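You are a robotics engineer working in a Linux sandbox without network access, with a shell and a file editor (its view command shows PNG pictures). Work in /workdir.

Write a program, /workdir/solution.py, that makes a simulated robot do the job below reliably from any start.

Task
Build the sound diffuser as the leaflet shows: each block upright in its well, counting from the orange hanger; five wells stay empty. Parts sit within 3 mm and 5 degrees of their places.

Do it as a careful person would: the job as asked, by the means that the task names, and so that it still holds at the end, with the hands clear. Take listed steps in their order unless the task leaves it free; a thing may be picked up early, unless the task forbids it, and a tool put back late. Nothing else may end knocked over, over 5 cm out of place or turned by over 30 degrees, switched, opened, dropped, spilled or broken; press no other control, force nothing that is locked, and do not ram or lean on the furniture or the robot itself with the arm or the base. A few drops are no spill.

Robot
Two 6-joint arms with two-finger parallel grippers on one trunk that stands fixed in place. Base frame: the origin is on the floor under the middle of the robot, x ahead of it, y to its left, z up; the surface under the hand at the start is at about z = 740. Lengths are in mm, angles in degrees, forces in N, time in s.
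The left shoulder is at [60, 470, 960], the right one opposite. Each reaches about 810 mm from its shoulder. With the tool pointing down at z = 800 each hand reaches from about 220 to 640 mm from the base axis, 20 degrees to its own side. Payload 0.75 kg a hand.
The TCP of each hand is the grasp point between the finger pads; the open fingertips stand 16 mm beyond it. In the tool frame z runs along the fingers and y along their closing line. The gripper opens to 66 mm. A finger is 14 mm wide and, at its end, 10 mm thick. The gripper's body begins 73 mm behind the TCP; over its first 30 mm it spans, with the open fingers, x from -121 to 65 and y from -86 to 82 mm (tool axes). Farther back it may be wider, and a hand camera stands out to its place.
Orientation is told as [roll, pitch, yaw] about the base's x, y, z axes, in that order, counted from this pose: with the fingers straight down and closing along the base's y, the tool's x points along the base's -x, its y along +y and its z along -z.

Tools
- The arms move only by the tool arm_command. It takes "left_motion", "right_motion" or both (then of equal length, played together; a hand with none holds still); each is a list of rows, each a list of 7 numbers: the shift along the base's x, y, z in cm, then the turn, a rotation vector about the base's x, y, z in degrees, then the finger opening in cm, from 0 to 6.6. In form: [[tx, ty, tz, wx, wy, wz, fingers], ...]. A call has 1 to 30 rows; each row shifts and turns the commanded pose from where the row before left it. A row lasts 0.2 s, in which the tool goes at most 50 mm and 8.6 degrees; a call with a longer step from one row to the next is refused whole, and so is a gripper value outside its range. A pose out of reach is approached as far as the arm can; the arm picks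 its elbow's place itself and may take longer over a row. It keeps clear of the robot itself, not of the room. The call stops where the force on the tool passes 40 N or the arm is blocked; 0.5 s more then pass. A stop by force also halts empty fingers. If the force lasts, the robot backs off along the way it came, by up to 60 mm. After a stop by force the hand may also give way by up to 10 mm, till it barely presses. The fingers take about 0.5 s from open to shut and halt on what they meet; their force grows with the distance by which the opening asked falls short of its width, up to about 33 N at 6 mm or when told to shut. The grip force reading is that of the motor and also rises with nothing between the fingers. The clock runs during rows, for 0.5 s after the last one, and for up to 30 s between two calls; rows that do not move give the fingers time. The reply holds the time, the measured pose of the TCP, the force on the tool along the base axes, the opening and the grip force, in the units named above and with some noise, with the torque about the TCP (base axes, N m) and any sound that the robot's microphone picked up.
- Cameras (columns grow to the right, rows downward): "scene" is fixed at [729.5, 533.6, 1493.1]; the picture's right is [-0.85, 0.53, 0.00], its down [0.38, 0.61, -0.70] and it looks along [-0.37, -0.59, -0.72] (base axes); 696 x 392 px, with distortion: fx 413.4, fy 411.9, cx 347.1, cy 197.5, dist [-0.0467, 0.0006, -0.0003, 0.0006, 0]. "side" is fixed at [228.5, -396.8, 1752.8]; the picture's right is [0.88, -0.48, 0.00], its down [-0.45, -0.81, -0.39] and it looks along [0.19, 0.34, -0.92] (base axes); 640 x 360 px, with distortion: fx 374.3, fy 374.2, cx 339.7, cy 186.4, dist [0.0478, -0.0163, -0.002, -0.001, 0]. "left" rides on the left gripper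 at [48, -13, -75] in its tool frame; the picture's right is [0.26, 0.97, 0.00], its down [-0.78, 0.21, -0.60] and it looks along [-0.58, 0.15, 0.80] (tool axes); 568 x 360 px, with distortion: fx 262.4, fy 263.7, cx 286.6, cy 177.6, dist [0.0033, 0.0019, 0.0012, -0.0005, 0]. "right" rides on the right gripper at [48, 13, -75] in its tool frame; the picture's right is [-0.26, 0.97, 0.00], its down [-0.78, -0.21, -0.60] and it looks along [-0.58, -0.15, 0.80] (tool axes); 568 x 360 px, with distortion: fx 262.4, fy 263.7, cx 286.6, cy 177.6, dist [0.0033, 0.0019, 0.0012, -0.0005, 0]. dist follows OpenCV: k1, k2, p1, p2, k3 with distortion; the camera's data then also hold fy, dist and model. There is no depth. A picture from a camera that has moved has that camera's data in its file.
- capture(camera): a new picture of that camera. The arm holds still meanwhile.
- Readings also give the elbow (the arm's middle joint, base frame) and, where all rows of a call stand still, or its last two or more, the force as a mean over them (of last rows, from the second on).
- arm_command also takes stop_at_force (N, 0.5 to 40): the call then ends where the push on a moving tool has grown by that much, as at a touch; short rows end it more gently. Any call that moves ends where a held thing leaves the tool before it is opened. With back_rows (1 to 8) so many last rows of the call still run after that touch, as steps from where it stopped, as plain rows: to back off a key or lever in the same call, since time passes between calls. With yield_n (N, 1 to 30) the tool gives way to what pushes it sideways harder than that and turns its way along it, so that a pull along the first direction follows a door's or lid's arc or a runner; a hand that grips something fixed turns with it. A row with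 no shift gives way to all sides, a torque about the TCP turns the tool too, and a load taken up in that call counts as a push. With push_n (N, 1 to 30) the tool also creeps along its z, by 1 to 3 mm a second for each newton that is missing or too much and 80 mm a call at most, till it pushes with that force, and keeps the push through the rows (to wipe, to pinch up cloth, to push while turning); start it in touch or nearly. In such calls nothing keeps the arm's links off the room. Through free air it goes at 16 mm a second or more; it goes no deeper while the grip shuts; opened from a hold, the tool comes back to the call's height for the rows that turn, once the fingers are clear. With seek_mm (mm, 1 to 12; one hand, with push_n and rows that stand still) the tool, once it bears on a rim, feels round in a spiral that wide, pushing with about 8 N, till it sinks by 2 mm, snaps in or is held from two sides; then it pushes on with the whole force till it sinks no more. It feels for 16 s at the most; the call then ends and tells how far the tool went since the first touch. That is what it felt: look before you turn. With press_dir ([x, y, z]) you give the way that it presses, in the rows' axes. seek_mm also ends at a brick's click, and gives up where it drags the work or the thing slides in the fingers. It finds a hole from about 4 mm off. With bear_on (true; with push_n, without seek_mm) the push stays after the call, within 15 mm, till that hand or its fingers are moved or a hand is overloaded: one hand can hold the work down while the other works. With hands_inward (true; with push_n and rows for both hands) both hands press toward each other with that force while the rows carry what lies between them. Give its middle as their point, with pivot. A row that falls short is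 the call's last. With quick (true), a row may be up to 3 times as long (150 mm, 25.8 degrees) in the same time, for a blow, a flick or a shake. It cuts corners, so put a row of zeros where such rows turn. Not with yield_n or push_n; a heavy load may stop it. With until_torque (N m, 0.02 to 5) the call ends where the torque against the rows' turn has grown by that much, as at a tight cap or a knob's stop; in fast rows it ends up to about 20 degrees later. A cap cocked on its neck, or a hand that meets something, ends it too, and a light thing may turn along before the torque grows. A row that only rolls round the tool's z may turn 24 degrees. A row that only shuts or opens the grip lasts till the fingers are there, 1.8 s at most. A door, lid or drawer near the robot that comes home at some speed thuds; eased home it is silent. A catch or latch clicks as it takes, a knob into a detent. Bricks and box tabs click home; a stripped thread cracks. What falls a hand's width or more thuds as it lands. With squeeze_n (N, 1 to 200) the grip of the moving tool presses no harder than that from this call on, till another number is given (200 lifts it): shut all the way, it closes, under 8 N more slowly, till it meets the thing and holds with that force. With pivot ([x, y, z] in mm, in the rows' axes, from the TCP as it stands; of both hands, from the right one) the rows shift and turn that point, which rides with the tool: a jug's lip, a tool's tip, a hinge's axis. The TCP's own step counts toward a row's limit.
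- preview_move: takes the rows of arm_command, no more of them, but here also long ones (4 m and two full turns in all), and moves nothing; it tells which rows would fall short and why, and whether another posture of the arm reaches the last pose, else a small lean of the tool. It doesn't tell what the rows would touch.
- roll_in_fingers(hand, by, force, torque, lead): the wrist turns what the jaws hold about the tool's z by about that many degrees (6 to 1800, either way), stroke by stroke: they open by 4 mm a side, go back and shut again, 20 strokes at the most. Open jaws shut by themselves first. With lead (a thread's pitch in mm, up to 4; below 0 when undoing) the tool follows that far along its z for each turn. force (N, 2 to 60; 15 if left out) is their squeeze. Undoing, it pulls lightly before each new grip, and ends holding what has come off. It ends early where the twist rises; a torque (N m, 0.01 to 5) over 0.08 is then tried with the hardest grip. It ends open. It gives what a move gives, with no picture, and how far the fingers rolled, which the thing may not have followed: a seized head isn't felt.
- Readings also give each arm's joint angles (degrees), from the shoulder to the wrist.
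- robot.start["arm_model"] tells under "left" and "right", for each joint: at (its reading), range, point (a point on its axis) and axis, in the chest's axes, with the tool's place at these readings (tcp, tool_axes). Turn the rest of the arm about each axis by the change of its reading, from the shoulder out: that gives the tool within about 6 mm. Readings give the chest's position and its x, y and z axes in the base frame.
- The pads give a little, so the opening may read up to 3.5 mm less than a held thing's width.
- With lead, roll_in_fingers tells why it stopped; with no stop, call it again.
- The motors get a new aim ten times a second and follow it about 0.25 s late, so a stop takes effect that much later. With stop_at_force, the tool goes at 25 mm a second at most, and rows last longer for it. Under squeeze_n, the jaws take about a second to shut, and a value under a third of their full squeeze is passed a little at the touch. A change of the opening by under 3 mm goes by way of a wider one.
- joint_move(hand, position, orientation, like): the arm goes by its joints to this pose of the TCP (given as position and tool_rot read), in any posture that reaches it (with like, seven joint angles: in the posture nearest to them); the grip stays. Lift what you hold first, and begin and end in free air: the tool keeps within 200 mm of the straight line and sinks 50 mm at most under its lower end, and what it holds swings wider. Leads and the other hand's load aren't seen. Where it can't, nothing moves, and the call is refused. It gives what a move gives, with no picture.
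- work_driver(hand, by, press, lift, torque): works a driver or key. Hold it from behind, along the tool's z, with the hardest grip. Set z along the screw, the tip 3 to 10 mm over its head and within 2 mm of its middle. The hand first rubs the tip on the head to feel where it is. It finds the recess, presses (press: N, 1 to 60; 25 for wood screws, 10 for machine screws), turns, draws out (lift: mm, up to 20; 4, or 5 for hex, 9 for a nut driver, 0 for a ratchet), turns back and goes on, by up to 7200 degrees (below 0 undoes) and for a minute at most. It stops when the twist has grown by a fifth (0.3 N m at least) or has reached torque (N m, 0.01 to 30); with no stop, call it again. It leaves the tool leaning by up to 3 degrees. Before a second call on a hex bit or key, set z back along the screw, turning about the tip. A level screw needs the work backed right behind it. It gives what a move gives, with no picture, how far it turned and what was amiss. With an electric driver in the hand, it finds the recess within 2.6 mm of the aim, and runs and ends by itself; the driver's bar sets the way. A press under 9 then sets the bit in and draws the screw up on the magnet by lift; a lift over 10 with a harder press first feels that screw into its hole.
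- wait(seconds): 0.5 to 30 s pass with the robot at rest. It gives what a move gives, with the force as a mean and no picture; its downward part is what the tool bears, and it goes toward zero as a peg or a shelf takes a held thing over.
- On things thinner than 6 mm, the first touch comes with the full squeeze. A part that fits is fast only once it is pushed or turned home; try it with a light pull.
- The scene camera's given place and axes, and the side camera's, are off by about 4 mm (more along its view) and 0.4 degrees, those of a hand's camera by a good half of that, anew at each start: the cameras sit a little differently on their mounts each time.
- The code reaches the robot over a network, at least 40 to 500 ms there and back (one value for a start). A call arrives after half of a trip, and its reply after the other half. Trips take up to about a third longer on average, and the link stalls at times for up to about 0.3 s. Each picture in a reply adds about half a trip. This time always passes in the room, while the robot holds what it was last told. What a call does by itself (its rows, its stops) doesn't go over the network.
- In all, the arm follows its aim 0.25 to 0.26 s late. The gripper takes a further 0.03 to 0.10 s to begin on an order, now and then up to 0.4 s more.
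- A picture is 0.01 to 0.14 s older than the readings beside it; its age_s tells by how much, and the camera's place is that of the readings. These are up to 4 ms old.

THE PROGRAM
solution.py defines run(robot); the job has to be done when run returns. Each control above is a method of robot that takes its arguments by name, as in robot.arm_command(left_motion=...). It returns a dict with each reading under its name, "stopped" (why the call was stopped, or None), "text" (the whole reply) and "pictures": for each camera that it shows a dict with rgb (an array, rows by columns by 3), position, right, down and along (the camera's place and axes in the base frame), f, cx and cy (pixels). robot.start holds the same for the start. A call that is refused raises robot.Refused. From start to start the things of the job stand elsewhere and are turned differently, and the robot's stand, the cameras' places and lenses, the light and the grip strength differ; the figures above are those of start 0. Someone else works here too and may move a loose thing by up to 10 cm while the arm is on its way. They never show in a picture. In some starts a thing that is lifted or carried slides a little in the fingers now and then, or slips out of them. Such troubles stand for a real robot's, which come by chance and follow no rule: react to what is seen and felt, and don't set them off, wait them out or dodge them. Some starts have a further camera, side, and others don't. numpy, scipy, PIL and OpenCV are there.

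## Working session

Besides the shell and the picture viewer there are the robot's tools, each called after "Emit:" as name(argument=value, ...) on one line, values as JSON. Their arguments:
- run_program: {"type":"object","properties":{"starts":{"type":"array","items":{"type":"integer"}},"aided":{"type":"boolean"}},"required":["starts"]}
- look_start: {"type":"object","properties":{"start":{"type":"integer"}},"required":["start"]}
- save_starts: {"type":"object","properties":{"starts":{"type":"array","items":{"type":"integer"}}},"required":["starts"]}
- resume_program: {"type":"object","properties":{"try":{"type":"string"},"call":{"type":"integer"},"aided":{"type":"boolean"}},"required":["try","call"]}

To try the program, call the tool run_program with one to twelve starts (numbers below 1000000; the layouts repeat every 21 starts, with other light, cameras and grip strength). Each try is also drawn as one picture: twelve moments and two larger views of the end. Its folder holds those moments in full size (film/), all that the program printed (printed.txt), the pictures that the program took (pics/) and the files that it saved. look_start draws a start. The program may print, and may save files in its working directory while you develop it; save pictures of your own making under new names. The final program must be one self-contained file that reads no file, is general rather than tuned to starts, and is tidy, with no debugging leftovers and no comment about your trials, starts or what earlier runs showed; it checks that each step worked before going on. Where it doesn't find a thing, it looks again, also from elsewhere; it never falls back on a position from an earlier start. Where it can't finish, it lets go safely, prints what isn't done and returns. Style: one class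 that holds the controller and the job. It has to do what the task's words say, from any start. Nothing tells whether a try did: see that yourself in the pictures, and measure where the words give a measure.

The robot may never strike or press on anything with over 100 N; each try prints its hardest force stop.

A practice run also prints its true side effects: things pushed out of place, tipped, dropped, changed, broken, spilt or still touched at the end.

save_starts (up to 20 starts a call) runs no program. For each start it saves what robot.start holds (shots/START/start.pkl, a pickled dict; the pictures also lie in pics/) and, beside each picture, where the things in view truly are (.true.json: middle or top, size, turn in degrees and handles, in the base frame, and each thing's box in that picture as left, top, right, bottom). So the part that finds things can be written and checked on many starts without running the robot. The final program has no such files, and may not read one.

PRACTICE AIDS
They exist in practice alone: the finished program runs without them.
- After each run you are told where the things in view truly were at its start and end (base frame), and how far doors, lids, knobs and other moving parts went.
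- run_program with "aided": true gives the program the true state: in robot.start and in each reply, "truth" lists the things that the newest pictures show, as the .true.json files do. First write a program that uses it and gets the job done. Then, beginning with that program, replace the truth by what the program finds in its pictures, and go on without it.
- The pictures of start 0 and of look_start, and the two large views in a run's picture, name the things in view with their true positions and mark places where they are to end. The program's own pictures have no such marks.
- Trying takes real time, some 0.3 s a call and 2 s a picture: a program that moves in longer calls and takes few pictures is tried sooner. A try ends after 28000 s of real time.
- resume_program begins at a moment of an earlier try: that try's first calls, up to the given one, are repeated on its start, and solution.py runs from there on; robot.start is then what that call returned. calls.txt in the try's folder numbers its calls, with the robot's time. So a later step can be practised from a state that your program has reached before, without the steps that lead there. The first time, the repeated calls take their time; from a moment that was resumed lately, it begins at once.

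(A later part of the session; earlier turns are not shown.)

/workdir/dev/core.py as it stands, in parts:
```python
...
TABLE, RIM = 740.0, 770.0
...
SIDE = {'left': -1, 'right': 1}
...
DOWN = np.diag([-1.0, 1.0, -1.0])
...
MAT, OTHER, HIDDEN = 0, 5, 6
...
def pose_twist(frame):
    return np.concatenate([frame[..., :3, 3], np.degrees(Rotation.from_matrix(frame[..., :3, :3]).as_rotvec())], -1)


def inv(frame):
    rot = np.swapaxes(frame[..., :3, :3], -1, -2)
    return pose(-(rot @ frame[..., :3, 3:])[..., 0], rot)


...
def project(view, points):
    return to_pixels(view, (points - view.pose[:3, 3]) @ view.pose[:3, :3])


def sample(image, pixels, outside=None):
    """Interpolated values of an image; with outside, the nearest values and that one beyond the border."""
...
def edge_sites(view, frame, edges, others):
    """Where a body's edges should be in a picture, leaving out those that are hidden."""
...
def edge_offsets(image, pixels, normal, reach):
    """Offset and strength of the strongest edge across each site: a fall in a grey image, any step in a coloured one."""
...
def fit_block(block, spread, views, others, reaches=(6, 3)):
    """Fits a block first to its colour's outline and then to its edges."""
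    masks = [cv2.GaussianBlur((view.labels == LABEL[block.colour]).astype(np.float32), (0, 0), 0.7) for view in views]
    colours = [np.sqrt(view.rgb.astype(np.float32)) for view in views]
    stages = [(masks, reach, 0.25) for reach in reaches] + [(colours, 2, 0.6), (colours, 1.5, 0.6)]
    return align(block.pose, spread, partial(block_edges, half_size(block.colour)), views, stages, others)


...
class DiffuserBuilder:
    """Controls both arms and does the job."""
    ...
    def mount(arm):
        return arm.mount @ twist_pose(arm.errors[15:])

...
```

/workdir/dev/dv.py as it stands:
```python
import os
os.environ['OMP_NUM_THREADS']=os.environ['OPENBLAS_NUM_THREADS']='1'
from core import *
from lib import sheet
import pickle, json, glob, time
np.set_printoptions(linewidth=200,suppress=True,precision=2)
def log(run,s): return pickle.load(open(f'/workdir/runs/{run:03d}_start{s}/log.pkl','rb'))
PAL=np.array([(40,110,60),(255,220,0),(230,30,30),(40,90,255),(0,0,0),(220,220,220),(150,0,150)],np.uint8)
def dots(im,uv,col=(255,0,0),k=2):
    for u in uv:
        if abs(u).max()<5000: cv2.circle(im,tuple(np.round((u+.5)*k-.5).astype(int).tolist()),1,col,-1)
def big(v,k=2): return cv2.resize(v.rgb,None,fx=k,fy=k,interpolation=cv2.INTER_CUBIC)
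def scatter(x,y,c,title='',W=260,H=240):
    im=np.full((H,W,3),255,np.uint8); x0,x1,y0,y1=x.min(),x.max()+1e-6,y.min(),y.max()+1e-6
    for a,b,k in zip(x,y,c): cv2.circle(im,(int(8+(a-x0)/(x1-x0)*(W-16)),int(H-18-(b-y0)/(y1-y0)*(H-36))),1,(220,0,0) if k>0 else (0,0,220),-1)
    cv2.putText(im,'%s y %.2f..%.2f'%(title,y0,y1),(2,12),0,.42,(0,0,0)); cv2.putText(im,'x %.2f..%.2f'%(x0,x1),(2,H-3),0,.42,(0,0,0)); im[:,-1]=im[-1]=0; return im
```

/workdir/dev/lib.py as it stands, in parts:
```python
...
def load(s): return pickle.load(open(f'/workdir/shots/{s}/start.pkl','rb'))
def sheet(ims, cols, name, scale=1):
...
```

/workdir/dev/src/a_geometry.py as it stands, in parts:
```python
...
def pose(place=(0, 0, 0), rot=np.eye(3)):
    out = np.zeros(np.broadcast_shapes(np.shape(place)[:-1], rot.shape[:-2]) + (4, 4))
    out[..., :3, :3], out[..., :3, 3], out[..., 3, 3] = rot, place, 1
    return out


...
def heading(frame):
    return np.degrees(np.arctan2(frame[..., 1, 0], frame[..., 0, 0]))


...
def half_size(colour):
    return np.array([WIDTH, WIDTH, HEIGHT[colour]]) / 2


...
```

```bash
cd /workdir; cat solution.py; ls runs; ls runs/011_start1; cat shots/0/pics/*scene*.true.json | head -60
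```

```text
import sys
sys.path.insert(0,'/workdir/dev')
from ex import *
def run(robot):
    b=DiffuserBuilder(robot); arm=b.arms['right']
    b.jump(arm,b.joints_for(arm,pose((480,-100,930),tool_rot(0,20))))
    o=b.orders_for(arm,arm.goal,0); o0=o.copy(); E=np.eye(6)
    def go(*qs): b.send(arm,[forward(arm.shoulder,q) for q in qs]); return int(100*(arm.q-o)[4])
    ramp=[.15]*7+[-.15]*9+[.15]*2
    for name,f in (('toggle',lambda:go(o+E[5]*.8,o)),('toggle2',lambda:go(o+E[5]*2,o)),('zeros',lambda:go(o,o,o,o))):
        R=[]
        for d in ramp: o[4]+=d; R.append(f())
        P(name,R,arm.q-o)
    R=[]
    for d in ramp:
        o[4]+=d; go(o); R.append((int(100*(arm.q-o)[4]),go(o)))
    P('again',R)
    R=[]
    for d in [.6,.6,.6,-.6,-.6,-.6,-.6,.6,1.2,-1.2,1.2,-1.2]: o[4]+=d; R.append(go(o))
    P('big',R)
002_start1
004_start0
005_start0
006_start0
006_start1
006_start4
007_start0
007_start1
007_start2
007_start20
007_start3
007_start7
008_start1
009_start1
010_start1
011_start1
calls.txt
film
film.png
out.txt
pics
printed.txt
solution.py
{"time_s": 0.0, "things": [{"name": "diffuser block", "centre": [398.0, 86.0, 780.0], "size": [38.0, 38.0, 80.0], "yaw": 3.0, "tilt": 0, "foot_top_z": [740.0, 820.0], "box": [353, 221, 377, 261]}, {"name": "diffuser block", "centre": [483.0, -323.0, 767.0], "size": [38.0, 38.0, 55.0], "yaw": 89.0, "tilt": 0, "foot_top_z": [740.0, 795.0], "box": [245, 143, 266, 166]}, {"name": "diffuser block", "centre": [705.0, -368.0, 792.0], "size": [38.0, 38.0, 105.0], "yaw": -60.0, "tilt": 0, "foot_top_z": [740.0, 845.0], "box": [151, 148, 183, 190]}, {"name": "diffuser block", "centre": [305.0, -101.0, 755.0], "size": [38.0, 38.0, 30.0], "yaw": -154.0, "tilt": 0, "foot_top_z": [740.0, 770.0], "box": [345, 173, 364, 194]}, {"name": "diffuser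 block", "centre": [343.0, 207.0, 755.0], "size": [38.0, 38.0, 30.0], "yaw": 22.0, "tilt": 0, "foot_top_z": [740.0, 770.0], "box": [405, 261, 430, 289]}, {"name": "diffuser block", "centre": [373.0, -420.0, 792.0], "size": [38.0, 38.0, 105.0], "yaw": 69.0, "tilt": 0, "foot_top_z": [740.0, 845.0], "box": [267, 100, 284, 137]}, {"name": "diffuser block", "centre": [317.0, 69.0, 780.0], "size": [38.0, 38.0, 80.0], "yaw": -147.0, "tilt": 0, "foot_top_z": [740.0, 820.0], "box": [379, 202, 402, 239]}, {"name": "diffuser block", "centre": [507.0, -397.0, 767.0], "size": [38.0, 38.0, 55.0], "yaw": 130.0, "tilt": 0, "foot_top_z": [740.0, 795.0], "box": [227, 132, 247, 158]}, {"name": "diffuser block", "centre": [417.0, -270.0, 792.0], "size": [38.0, 38.0, 105.0], "yaw": -167.0, "tilt": 0, "foot_top_z": [740.0, 845.0], "box": [273, 130, 296, 173]}, {"name": "diffuser block", "centre": [504.0, -246.0, 767.0], "size": [38.0, 38.0, 55.0], "yaw": -69.0, "tilt": 0, "foot_top_z": [740.0, 795.0], "box": [248, 161, 271, 189]}, {"name": "diffuser block", "centre": [469.0, 140.0, 755.0], "size": [38.0, 38.0, 30.0], "yaw": -113.0, "tilt": 0, "foot_top_z": [740.0, 770.0], "box": [340, 267, 362, 291]}, {"name": "diffuser block", "centre": [509.0, 239.0, 780.0], "size": [38.0, 38.0, 80.0], "yaw": -49.0, "tilt": 0, "foot_top_z": [740.0, 820.0], "box": [349, 298, 374, 340]}, {"name": "diffuser block", "centre": [562.0, 177.0, 780.0], "size": [38.0, 38.0, 80.0], "yaw": 178.0, "tilt": 0, "foot_top_z": [740.0, 820.0], "box": [306, 286, 333, 329]}, {"name": "diffuser block", "centre": [643.0, 201.0, 755.0], "size": [38.0, 38.0, 30.0], "yaw": 0.0, "tilt": 0, "foot_top_z": [740.0, 770.0], "box": [276, 329, 304, 361]}, {"name": "diffuser block", "centre": [325.0, -282.0, 767.0], "size": [38.0, 38.0, 55.0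], "yaw": -39.0, "tilt": 0, "foot_top_z": [740.0, 795.0], "box": [305, 133, 321, 157]}, {"name": "diffuser block", "centre": [600.0, -392.0, 792.0], "size": [38.0, 38.0, 105.0], "yaw": -150.0, "tilt": 0, "foot_top_z": [740.0, 845.0], "box": [189, 129, 218, 170]}]}
```

View /workdir/start0/pics/000_scene.png

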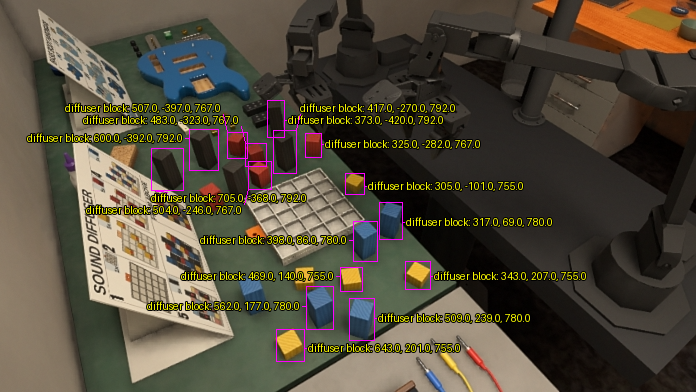

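View /workdir/start0/pics/000_side.png

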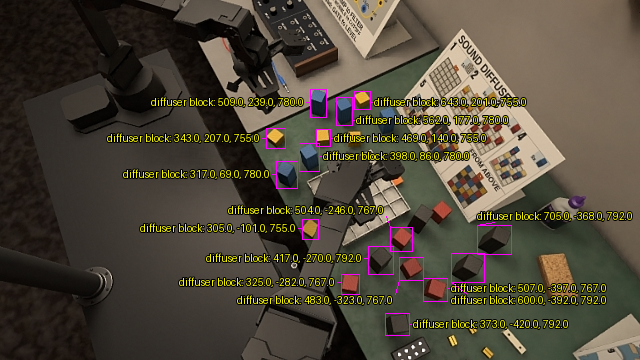

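```bash
cd /workdir/dev; cat lib.py | grep -n "def sheet" -A12; ls ../shots/0/pics; for s in $(seq 0 41); do [ -f ../shots/$s/pics/000_side.png ] && echo -n "$s "; done; echo; python - <<'E'
from dv import *
K,fr,arm=log(10,1)
print(len(K),[ (v.tag,v.colour) for v in K][:8])
b,L=pickle.load(open('cal7_1.pkl','rb'))
print(type(L), len(L), type(L[0]) if isinstance(L,list) else L.keys())
E
```

```text
27:def sheet(ims, cols, name, scale=1):
28-    h=max(i.shape[0] for i in ims); w=max(i.shape[1] for i in ims)
29-    rows=(len(ims)+cols-1)//cols
30-    S=np.zeros((rows*h,cols*w,3),np.uint8)
31-    for k,i in enumerate(ims):
32-        if i.ndim==2: i=np.dstack([i]*3)
33-        S[k//cols*h:k//cols*h+i.shape[0],k%cols*w:k%cols*w+i.shape[1]]=i
34-    if scale!=1: S=cv2.resize(S,None,fx=scale,fy=scale,interpolation=cv2.INTER_CUBIC if scale>1 else cv2.INTER_AREA)
35-    cv2.imwrite(name,S[:,:,::-1])
36-def Ry(a): return rv([0,a,0])
37-SG={'left':-1,'right':1}
38-SH={'left':np.array([60,470,960.]),'right':np.array([60,-470,960.])}
39-LT=199.7
000_left.json
000_left.png
000_left.true.json
000_right.json
000_right.png
000_right.true.json
000_scene.json
000_scene.png
000_scene.true.json
000_side.json
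000_side.png
000_side.true.json
0 1 2 3 4 5 6 7 8 9 10 11 12 13 14 15 16 17 18 19 20 21 22 23 24 25 26 27 28 29 30 31 32 33 34 35 36 37 38 39 
34 [('closed', 'yellow'), ('lifted', 'yellow'), (None, 'yellow'), (None, 'yellow'), (None, 'yellow'), (None, 'yellow'), (None, 'yellow'), (None, 'yellow')]
<class 'dict'> 6 dict_keys(['views', 'servo', 'arms', 'frame', 'start', 'mat'])
```

```bash
cd /workdir/dev; python - <<'E'
from dv import *
ims=[]
for s in range(21):
    im=cv2.imread(f'../shots/{s}/pics/000_side.png')[:,:,::-1]
    ims.append(im)
sheet(ims,4,'z.png',0.55)
E
```

```text
(no output)
```

View /workdir/dev/z.png

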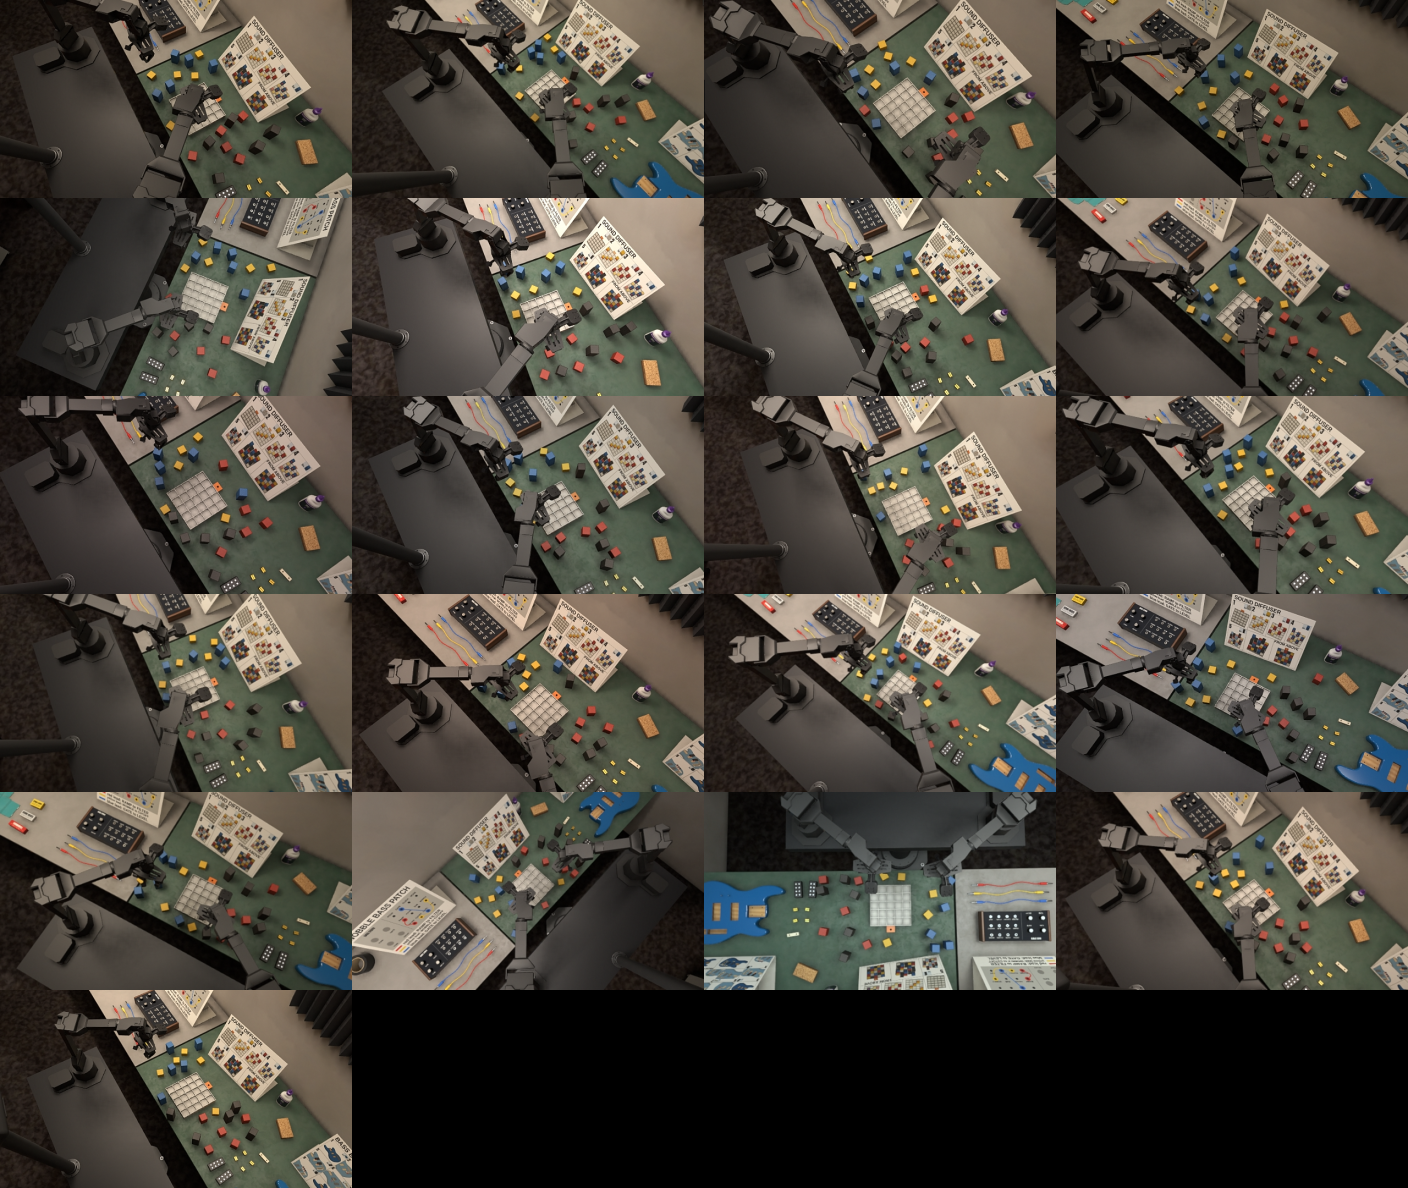

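```bash
cd /workdir/dev; python - <<'E'
from dv import *
sift=cv2.SIFT_create()
def load(s,c='side'): return cv2.resize(cv2.imread(f'../shots/{s}/pics/000_{c}.png')[:,:,::-1],None,fx=3,fy=3,interpolation=cv2.INTER_CUBIC)
ref=load(0)
quad=np.float32([(460,30),(564,160),(491,224),(397,105)])*3
H0=cv2.getPerspectiveTransform(quad,np.float32([(0,0),(480,0),(480,380),(0,380)]))
R=cv2.warpPerspective(ref,H0,(480,380))
k0,d0=sift.detectAndCompute(R,None); out=[]
for s in range(21):
    best=None
    for ss in (s,s+21):
      for c in ('side','scene'):
        if ss>39: continue
        im=load(ss,c); k,d=sift.detectAndCompute(im,None)
        m=[a for a,b in cv2.BFMatcher().knnMatch(d0,d,2) if a.distance<.8*b.distance]
        if len(m)<8: continue
        H,mask=cv2.findHomography(np.float32([k[a.trainIdx].pt for a in m]),np.float32([k0[a.queryIdx].pt for a in m]),cv2.RANSAC,4)
        if H is not None and (best is None or mask.sum()>best[0]): best=(mask.sum(),cv2.warpPerspective(im,H,(480,380)))
    o=best[1][200:380,150:340].copy() if best else np.zeros((180,190,3),np.uint8)
    o=np.clip(o*(230/np.percentile(o,97)),0,255).astype(np.uint8); cv2.putText(o,str(s),(2,14),0,.5,(255,0,255)); out.append(o)
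sheet(out,7,'z.png')
E
```

```text
(no output)
```

View /workdir/dev/z.png

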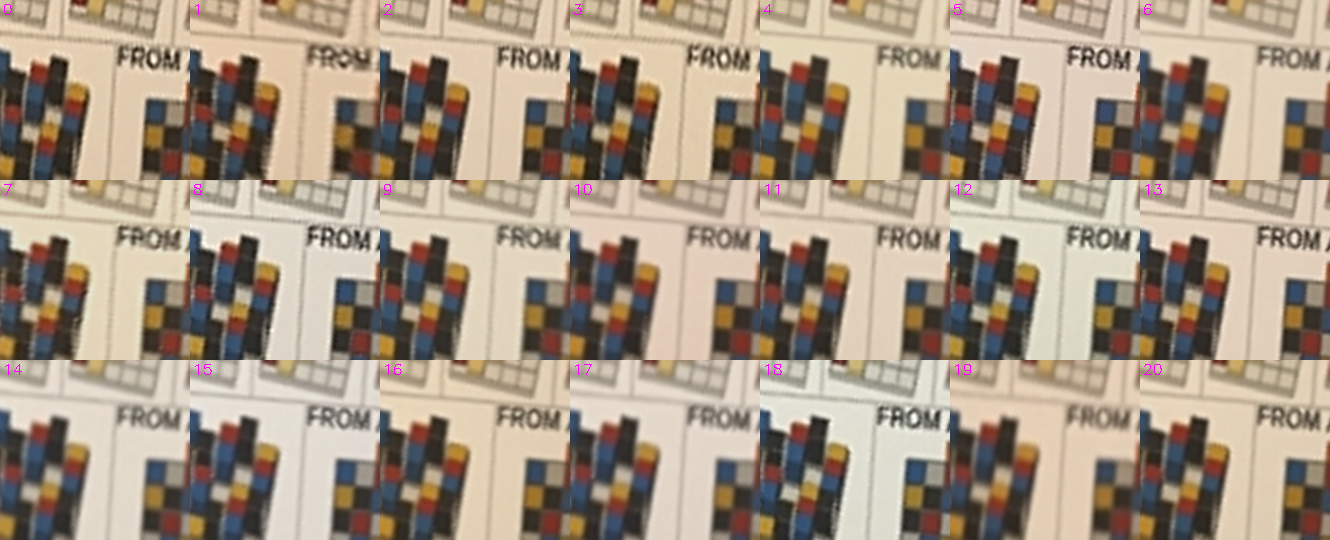

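```bash
cd /workdir/dev; cat det.py; python - <<'E'
from dv import *
out=[]
for s in (0,1,2,3,7,20):
    b,L=pickle.load(open(f'cal7_{s}.pkl','rb'))
    V=[v for v in L['views'] if v.name in SIDE]
    F=pickle.load(open(f'found_{s}.pkl','rb'))
    xs,ys=np.arange(900,200,-2.),np.arange(600,-700,-2.)
    G=np.dstack([*np.meshgrid(xs,ys,indexing='ij'),np.full((len(xs),len(ys)),TABLE)])
    C=[];M=0;N=0
    for v in V:
        uv=project(v,G); l=sample(v.labels,uv,HIDDEN); l[((G-v.pose[:3,3])@v.pose[:3,2])<15]=HIDDEN
        c=sample(v.rgb,uv).astype(np.float16); c[l==HIDDEN]=np.nan; C.append(c); M=M+(l==MAT); N=N+(l!=HIDDEN)
    im=np.nan_to_num(np.nanmedian(np.array(C,np.float32),0)).astype(np.uint8)
    im[M>=2]=im[M>=2]//2+np.uint8([0,90,0])
    out.append(im); print(s,len(V),len(F),b.frame[:3,3],heading(b.frame))
sheet(out,2,'z.png')
E
```

```text
from dv import *
def truth(s):
    T={}
    for f in glob.glob(f'/workdir/shots/{s}/pics/*.true.json'):
        for t in json.load(open(f))['things']: T[tuple(t['centre'])]=t
    return list(T.values())
for s in(0,1,2,3,7,20):
    b,L=pickle.load(open(f'cal7_{s}.pkl','rb')); V=[v for v in L['views'] if v.name in SIDE]; T=truth(s); t0=time.process_time(); found=[]
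    for c in HEIGHT:
        o=[]
        for p in likely_places(V,c,HEIGHT[c],9):
            k=find_standing(V,c,p,found); a,d=k.votes; ok=a>3*d and a>60
            if ok: found.append(k)
            o.append('%s%d/%d'%('' if ok else '!(%d,%d)'%tuple(p[:2]),a,d))
        print(s,c,*o)
    E=[]
    for t in T:
        k=min(found,key=lambda k:np.linalg.norm(k.pose[:3,3]-t['centre'])); E.append(np.r_[t['centre'][:2],k.pose[:2,3]-t['centre'][:2],(heading(k.pose)-t['yaw']+45)%90-45])
    E=np.array(E); A=np.r_[np.c_[np.ones(len(E)),0*E[:,0],-E[:,1]],np.c_[0*E[:,0],np.ones(len(E)),E[:,0]-465]]; y=np.r_[E[:,2],E[:,3]]; x=np.linalg.lstsq(A,y,rcond=None)[0]
    print('  n',len(found),len(T),'shift',x[:2],np.degrees(x[2]).round(2),'max err',abs(y-A@x).max().round(1),(y-A@x).std().round(2),'yaw',E[:,4].mean().round(1),E[:,4].std().round(1),'t',round(time.process_time()-t0,1))
    pickle.dump(found,open(f'found_{s}.pkl','wb'))
0 36 20 [466. -86. 770.] 0.0
1 36 21 [466.  24. 770.] 0.0
2 36 21 [ 466. -126.  770.] 0.0
3 36 21 [468. -26. 770.] 0.0
7 36 20 [466. -76. 770.] 0.0
20 36 19 [520.  70. 770.] 0.0<stdin>:13: RuntimeWarning: All-NaN slice encountered
```

View /workdir/dev/z.png

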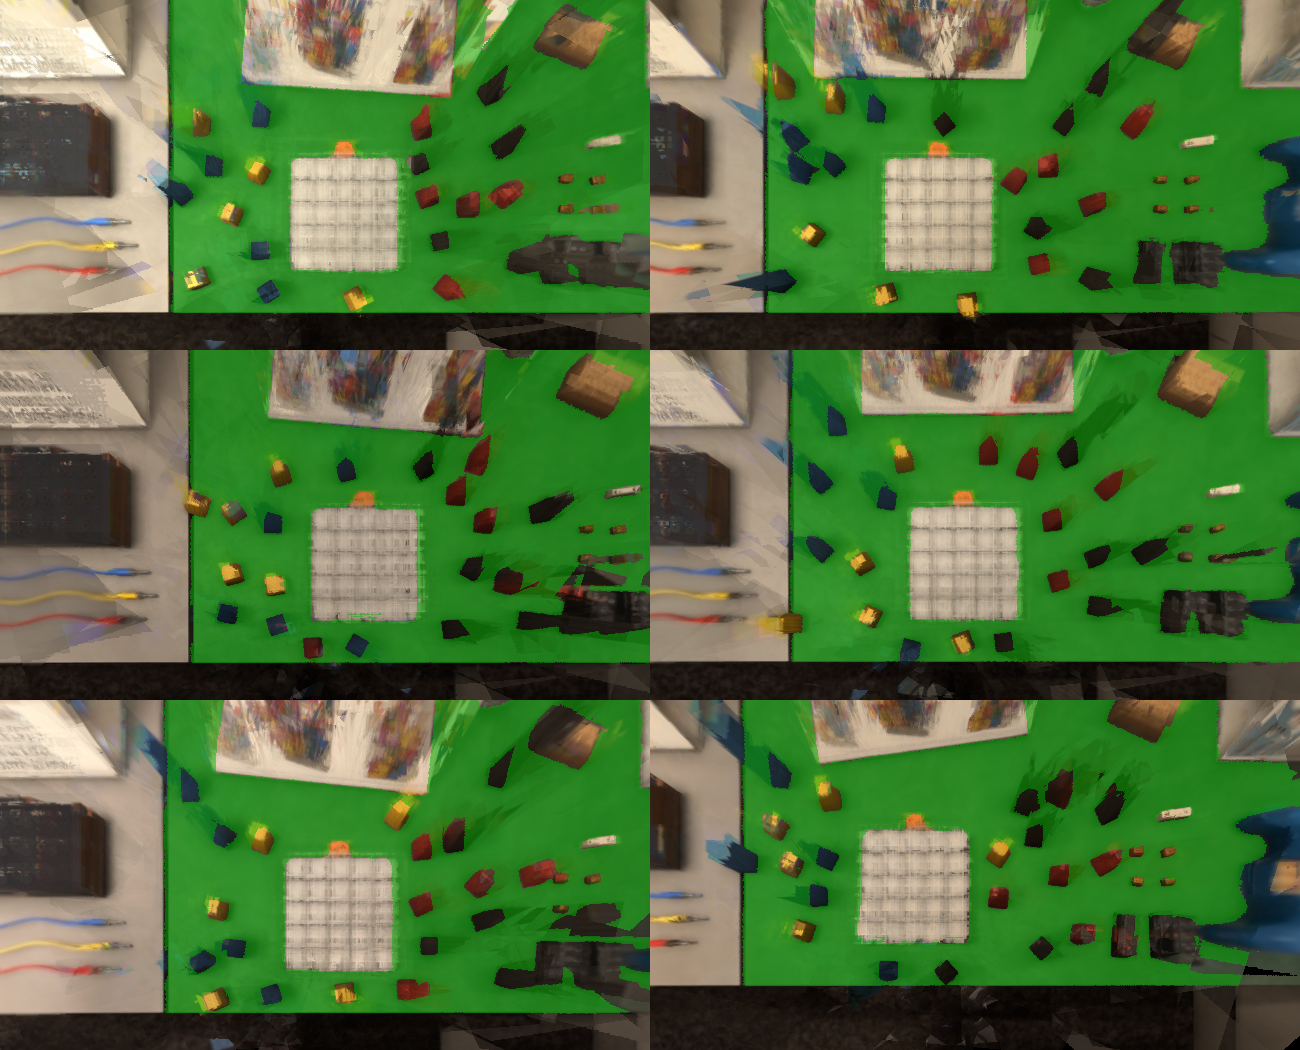

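```bash
cd /workdir/dev; python - <<'E'
from dv import *
K,fr,arm=log(10,1)
b,L=pickle.load(open('cal7_1.pkl','rb'))
V=[v for v in L['views'] if v.name in SIDE]
a=cv2.resize(K[1].rgb[20:300,150:470],None,fx=2,fy=2,interpolation=cv2.INTER_CUBIC)
sheet([a,V[4].rgb,V[8].rgb,V[6].rgb],2,'z.png')
E
```

```text
(no output)
```

View /workdir/dev/z.png

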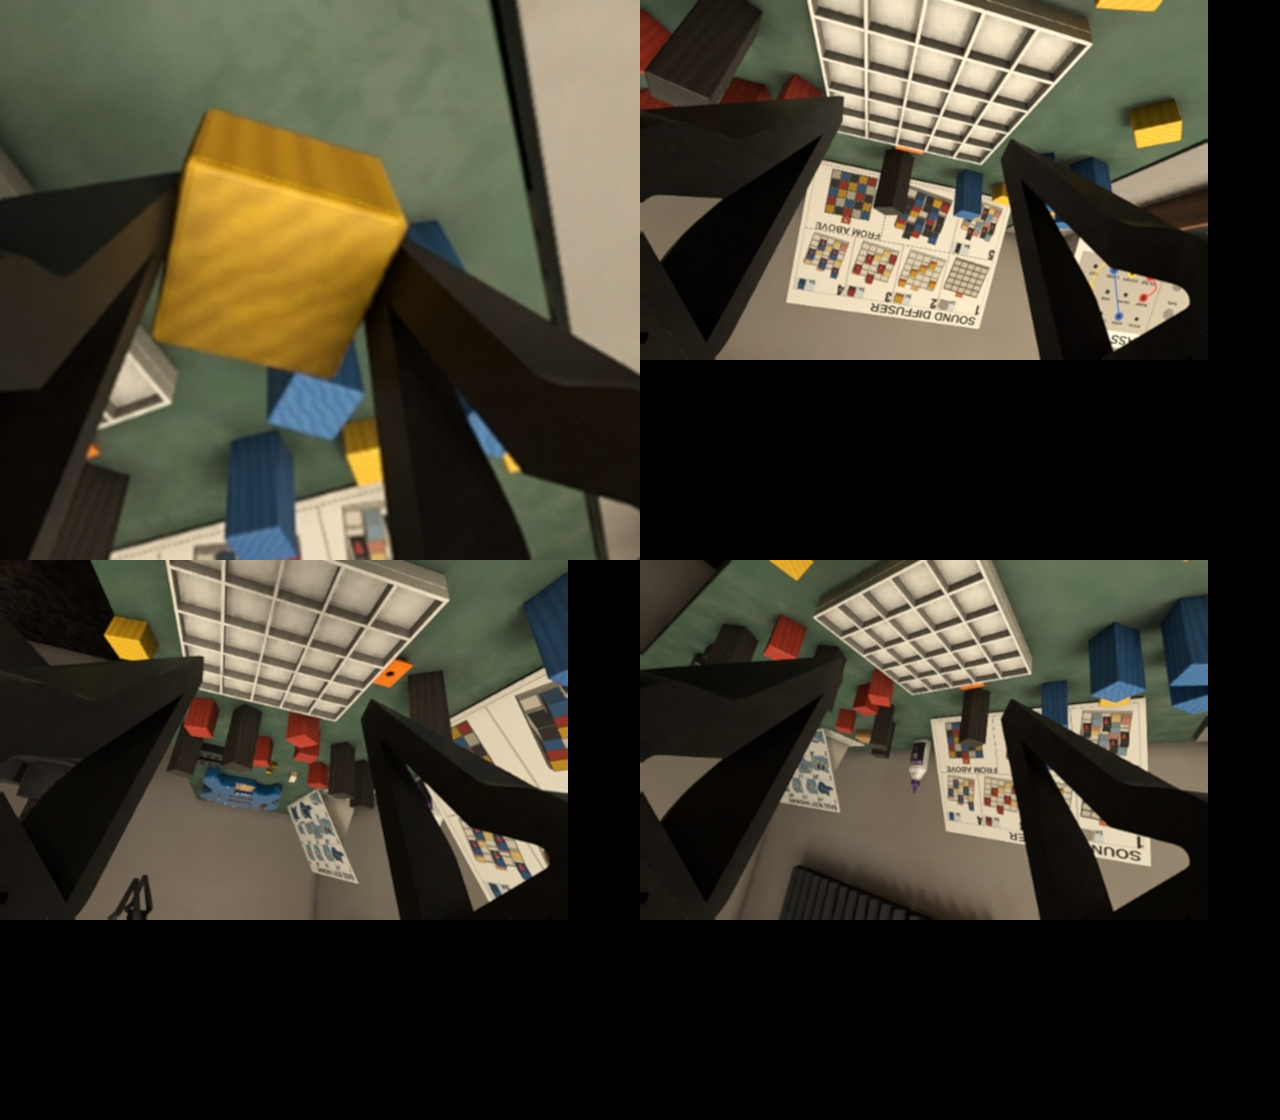

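```bash
cd /workdir/dev; cat > rr.py <<'E'
from dv import *
import core
def make(r,crease):
  def block_edges(half, eye):
    parts = []
    for axis, a, b in product(range(3), (-1, 1), (-1, 1)):
        tangent, first, second = np.roll(np.eye(3), -axis, 0) * [[1], [a], [b]]
        shown = [eye @ first > half @ abs(first), eye @ second > half @ abs(second)]
        if any(shown) and (crease or not all(shown)):
            centre = (first + second) * (half - r)
            way = first + second if all(shown) else np.cross(tangent, eye - centre)
            way = way / np.linalg.norm(way) * np.sign(way @ (first + second))
            along = np.linspace(3 - half[axis], half[axis] - 3, int(half[axis] / 2))[:, None]
            parts.append(np.c_[centre + r * way + along * tangent,
                               np.tile(np.r_[tangent, first - second if all(shown) else way, not all(shown)], (len(along), 1))])
    table = np.concatenate(parts)
    return table[:, :3], table[:, 3:6], table[:, 6:9], table[:, 9] > 0
  return block_edges
if __name__=='__main__':
  K,fr,arm=log(10,1)
  for crease in (1,0):
    for r in (0,1,1.5,2,2.5,3):
        core.block_edges=make(r,crease); R=[]
        for v in K[:12]:
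            tool=v.pose@inv(DiffuserBuilder.mount(arm)); k=Record(colour='yellow',pose=v.block)
            f=fit_block(k,(3,3,3,3,3,3),[v],[],(10,5,3)); k.pose=f.pose;f=fit_block(k,(3,3,3,3,3,3),[v],[],(3,)); R.append(np.r_[pose_twist(inv(tool)@f.pose@pose(rot=DOWN)),f.matched,f.shown])
            if v is K[0]: z=np.r_[f.pose[2,3]-755,np.degrees(f.pose[2,:2])]
        R=np.array(R); print(crease,r,R.mean(0),R.std(0)[:6],z)
E
python rr.py
```

```text
1 0 [-2.19  0.04 15.94  0.37  0.55  1.7  36.08 43.25] [0.17 0.16 0.26 0.36 1.08 0.52] [-2.51  0.19 -0.26]
1 1 [-1.58  0.03 14.63  0.24  0.37  1.67 36.67 43.5 ] [0.21 0.13 0.29 0.37 1.12 0.51] [-1.15  0.35 -0.42]
1 1.5 [-1.27 -0.   13.97  0.05  0.32  1.63 36.33 43.58] [0.21 0.12 0.29 0.35 1.1  0.52] [-0.52  0.45 -0.43]
1 2 [-0.9  -0.07 13.25  0.02  0.33  1.77 36.25 43.58] [0.17 0.12 0.26 0.38 1.16 0.58] [ 0.13  0.53 -0.45]
1 2.5 [-0.59 -0.09 12.59 -0.19  0.36  1.64 36.08 43.92] [0.23 0.13 0.31 0.45 0.92 0.53] [ 0.86  0.57 -0.78]
1 3 [-0.28 -0.11 11.94 -0.34  0.19  1.52 37.5  44.08] [0.24 0.13 0.32 0.5  0.93 0.4 ] [ 1.59  0.62 -0.89]
0 0 [-2.37  0.16 16.08  0.18  1.36  1.34 30.25 34.  ] [0.2  0.15 0.3  0.41 1.12 0.44] [-2.65 -1.16  0.29]
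0 1 [-1.73  0.13 14.73  0.17  1.49  1.37 30.92 33.92] [0.2  0.14 0.3  0.35 1.22 0.45] [-1.27 -1.2  -0.02]
0 1.5 [-1.4   0.12 14.04  0.11  1.58  1.34 30.58 34.  ] [0.2  0.15 0.3  0.38 1.26 0.47] [-0.6  -1.19 -0.1 ]
0 2 [-1.07  0.1  13.34  0.05  1.58  1.3  29.92 34.  ] [0.2  0.15 0.3  0.45 1.31 0.49] [ 0.09 -1.23 -0.11]
0 2.5 [-0.73  0.08 12.64 -0.16  1.56  1.17 31.   34.58] [0.17 0.1  0.25 0.53 1.25 0.5 ] [ 0.71 -1.31  0.14]
0 3 [-0.34 -0.02 11.91 -0.22  1.33  1.16 30.75 34.75] [0.17 0.1  0.25 0.43 1.22 0.49] [ 1.44 -1.45 -0.04]
```

```bash
cd /workdir/dev; python - <<'E'
from rr import *
K,fr,arm=log(10,1)
core.block_edges=make(2,1); out=[]
print(arm.errors)
for v in [K[i] for i in (0,1,3,6)]:
    tool=v.pose@inv(DiffuserBuilder.mount(arm)); k=Record(colour='yellow',pose=tool@pose((-0.9,0,13.25),DOWN))
    im=big(v,3); im[cv2.resize(v.labels,None,fx=3,fy=3,interpolation=0)==HIDDEN]+=np.uint8([20,0,20])
    e=partial(core.block_edges,half_size('yellow'))
    pts,pix,nrm,ol=edge_sites(v,k.pose,e,[]); dots(im,pix,(255,0,0),3)
    off,st=edge_offsets(np.sqrt(v.rgb.astype(np.float32)),pix,nrm,3); dots(im,pix+off[:,None]*nrm,(0,255,255),3)
    out.append(im[180:680,630:1120])
sheet(out,4,'z.png',0.9)
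E
```

```text
[ 0.25 -0.43  0.35 -0.52 -0.25 -5.8   0.   -0.25 -0.66 -0.1  -2.    4.06 -4.06  0.38  0.32  0.16  1.7  -4.81 -0.25  0.16  0.08]
```

View /workdir/dev/z.png

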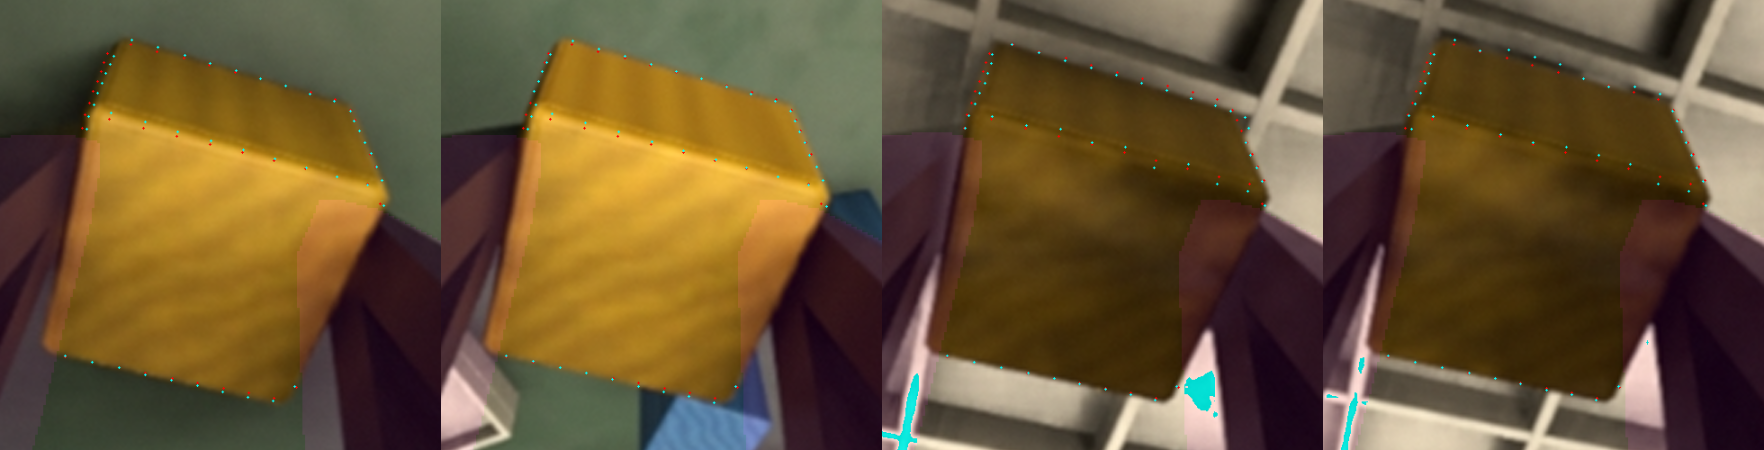

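```bash
cd /workdir; df -h . | tail -1; du -sh runs dev shots; ls runs/010_start1/pics | head -20; ls runs/010_start1/pics | wc -l; head -12 runs/010_start1/calls.txt | cut -c1-200; cat runs/010_start1/printed.txt | tail -5; python - <<'E'
import pickle,numpy as np
np.set_printoptions(suppress=True,precision=1,linewidth=200)
T=pickle.load(open('dev/trays.pkl','rb'))
print(type(T)); 
for s in range(40):
    t=T[s]; print(s,np.round(np.array(t).ravel()[:4],0) if not isinstance(t,dict) else t,end='; ')
E
```

```text
/dev/vda        252G  2.4G   79G   3% /
640M	runs
210M	dev
155M	shots
000_left.json
000_left.png
000_right.json
000_right.png
000_scene.json
000_scene.png
000_side.json
000_side.png
003_scene.json
003_scene.png
004_side.json
004_side.png
007_left.json
007_left.png
009_left.json
009_left.png
012_left.json
012_left.png
014_left.json
014_left.png
106
1 1.7 s joint_move
2 3.5 s joint_move
3 3.7 s capture
4 4.0 s capture
5 10.0 s arm_command
6 10.2 s capture
7 12.8 s arm_command
8 13.0 s capture
9 17.0 s arm_command
10 17.2 s capture
11 20.4 s arm_command
12 20.6 s capture
<class 'dict'>
0 [  1. 466. -86.  -1.]; 1 [  1. 468.  22.   1.]; 2 [   1.  468. -126.   -1.]; 3 [  1. 452. -14.  -1.]; 4 [  1. 466.  24.  -1.]; 5 [   1.  462. -114.   -1.]; 6 [  1. 462. -30.   1.]; 7 [  1. 462. -84.   1.]; 8 [  1. 460.  22.  -1.]; 9 [  1. 468. -68.   1.]; 10 [  1. 464. -80.  -1.]; 11 [  1. 458. -42.   1.]; 12 [  1. 468.  32.   1.]; 13 [  1. 466. 122.  -1.]; 14 [  1. 462.  20.   1.]; 15 [  1. 468. -28.   1.]; 16 [  1. 458.  28.  -1.]; 17 [  1. 452.  16.   1.]; 18 [  1. 460. -86.  -1.]; 19 [  1. 460.  16.  -1.]; 20 [  1. 520.  70.  -1.]; 21 [  1. 468. -86.   1.]; 22 [  1. 470.  24.  -1.]; 23 [   1.  468. -130.   -1.]; 24 [  1. 478. -10.   1.]; 25 [  1. 466.  16.   1.]; 26 [   1.  456.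 -120.   -1.]; 27 [  1. 468. -30.   1.]; 28 [  1. 466. -76.   1.]; 29 [  1. 474.  24.  -1.]; 30 [  1. 472. -78.  -1.]; 31 [  1. 468. -84.   1.]; 32 [  1. 470. -32.  -1.]; 33 [  1. 470.  12.   1.]; 34 [  1. 468. 130.  -1.]; 35 [  1. 462.  10.   1.]; 36 [  1. 478. -22.  -1.]; 37 [  1. 462.  14.   1.]; 38 [  1. 470.  16.  -1.]; 39 [  1. 474. -70.   1.]; 
```

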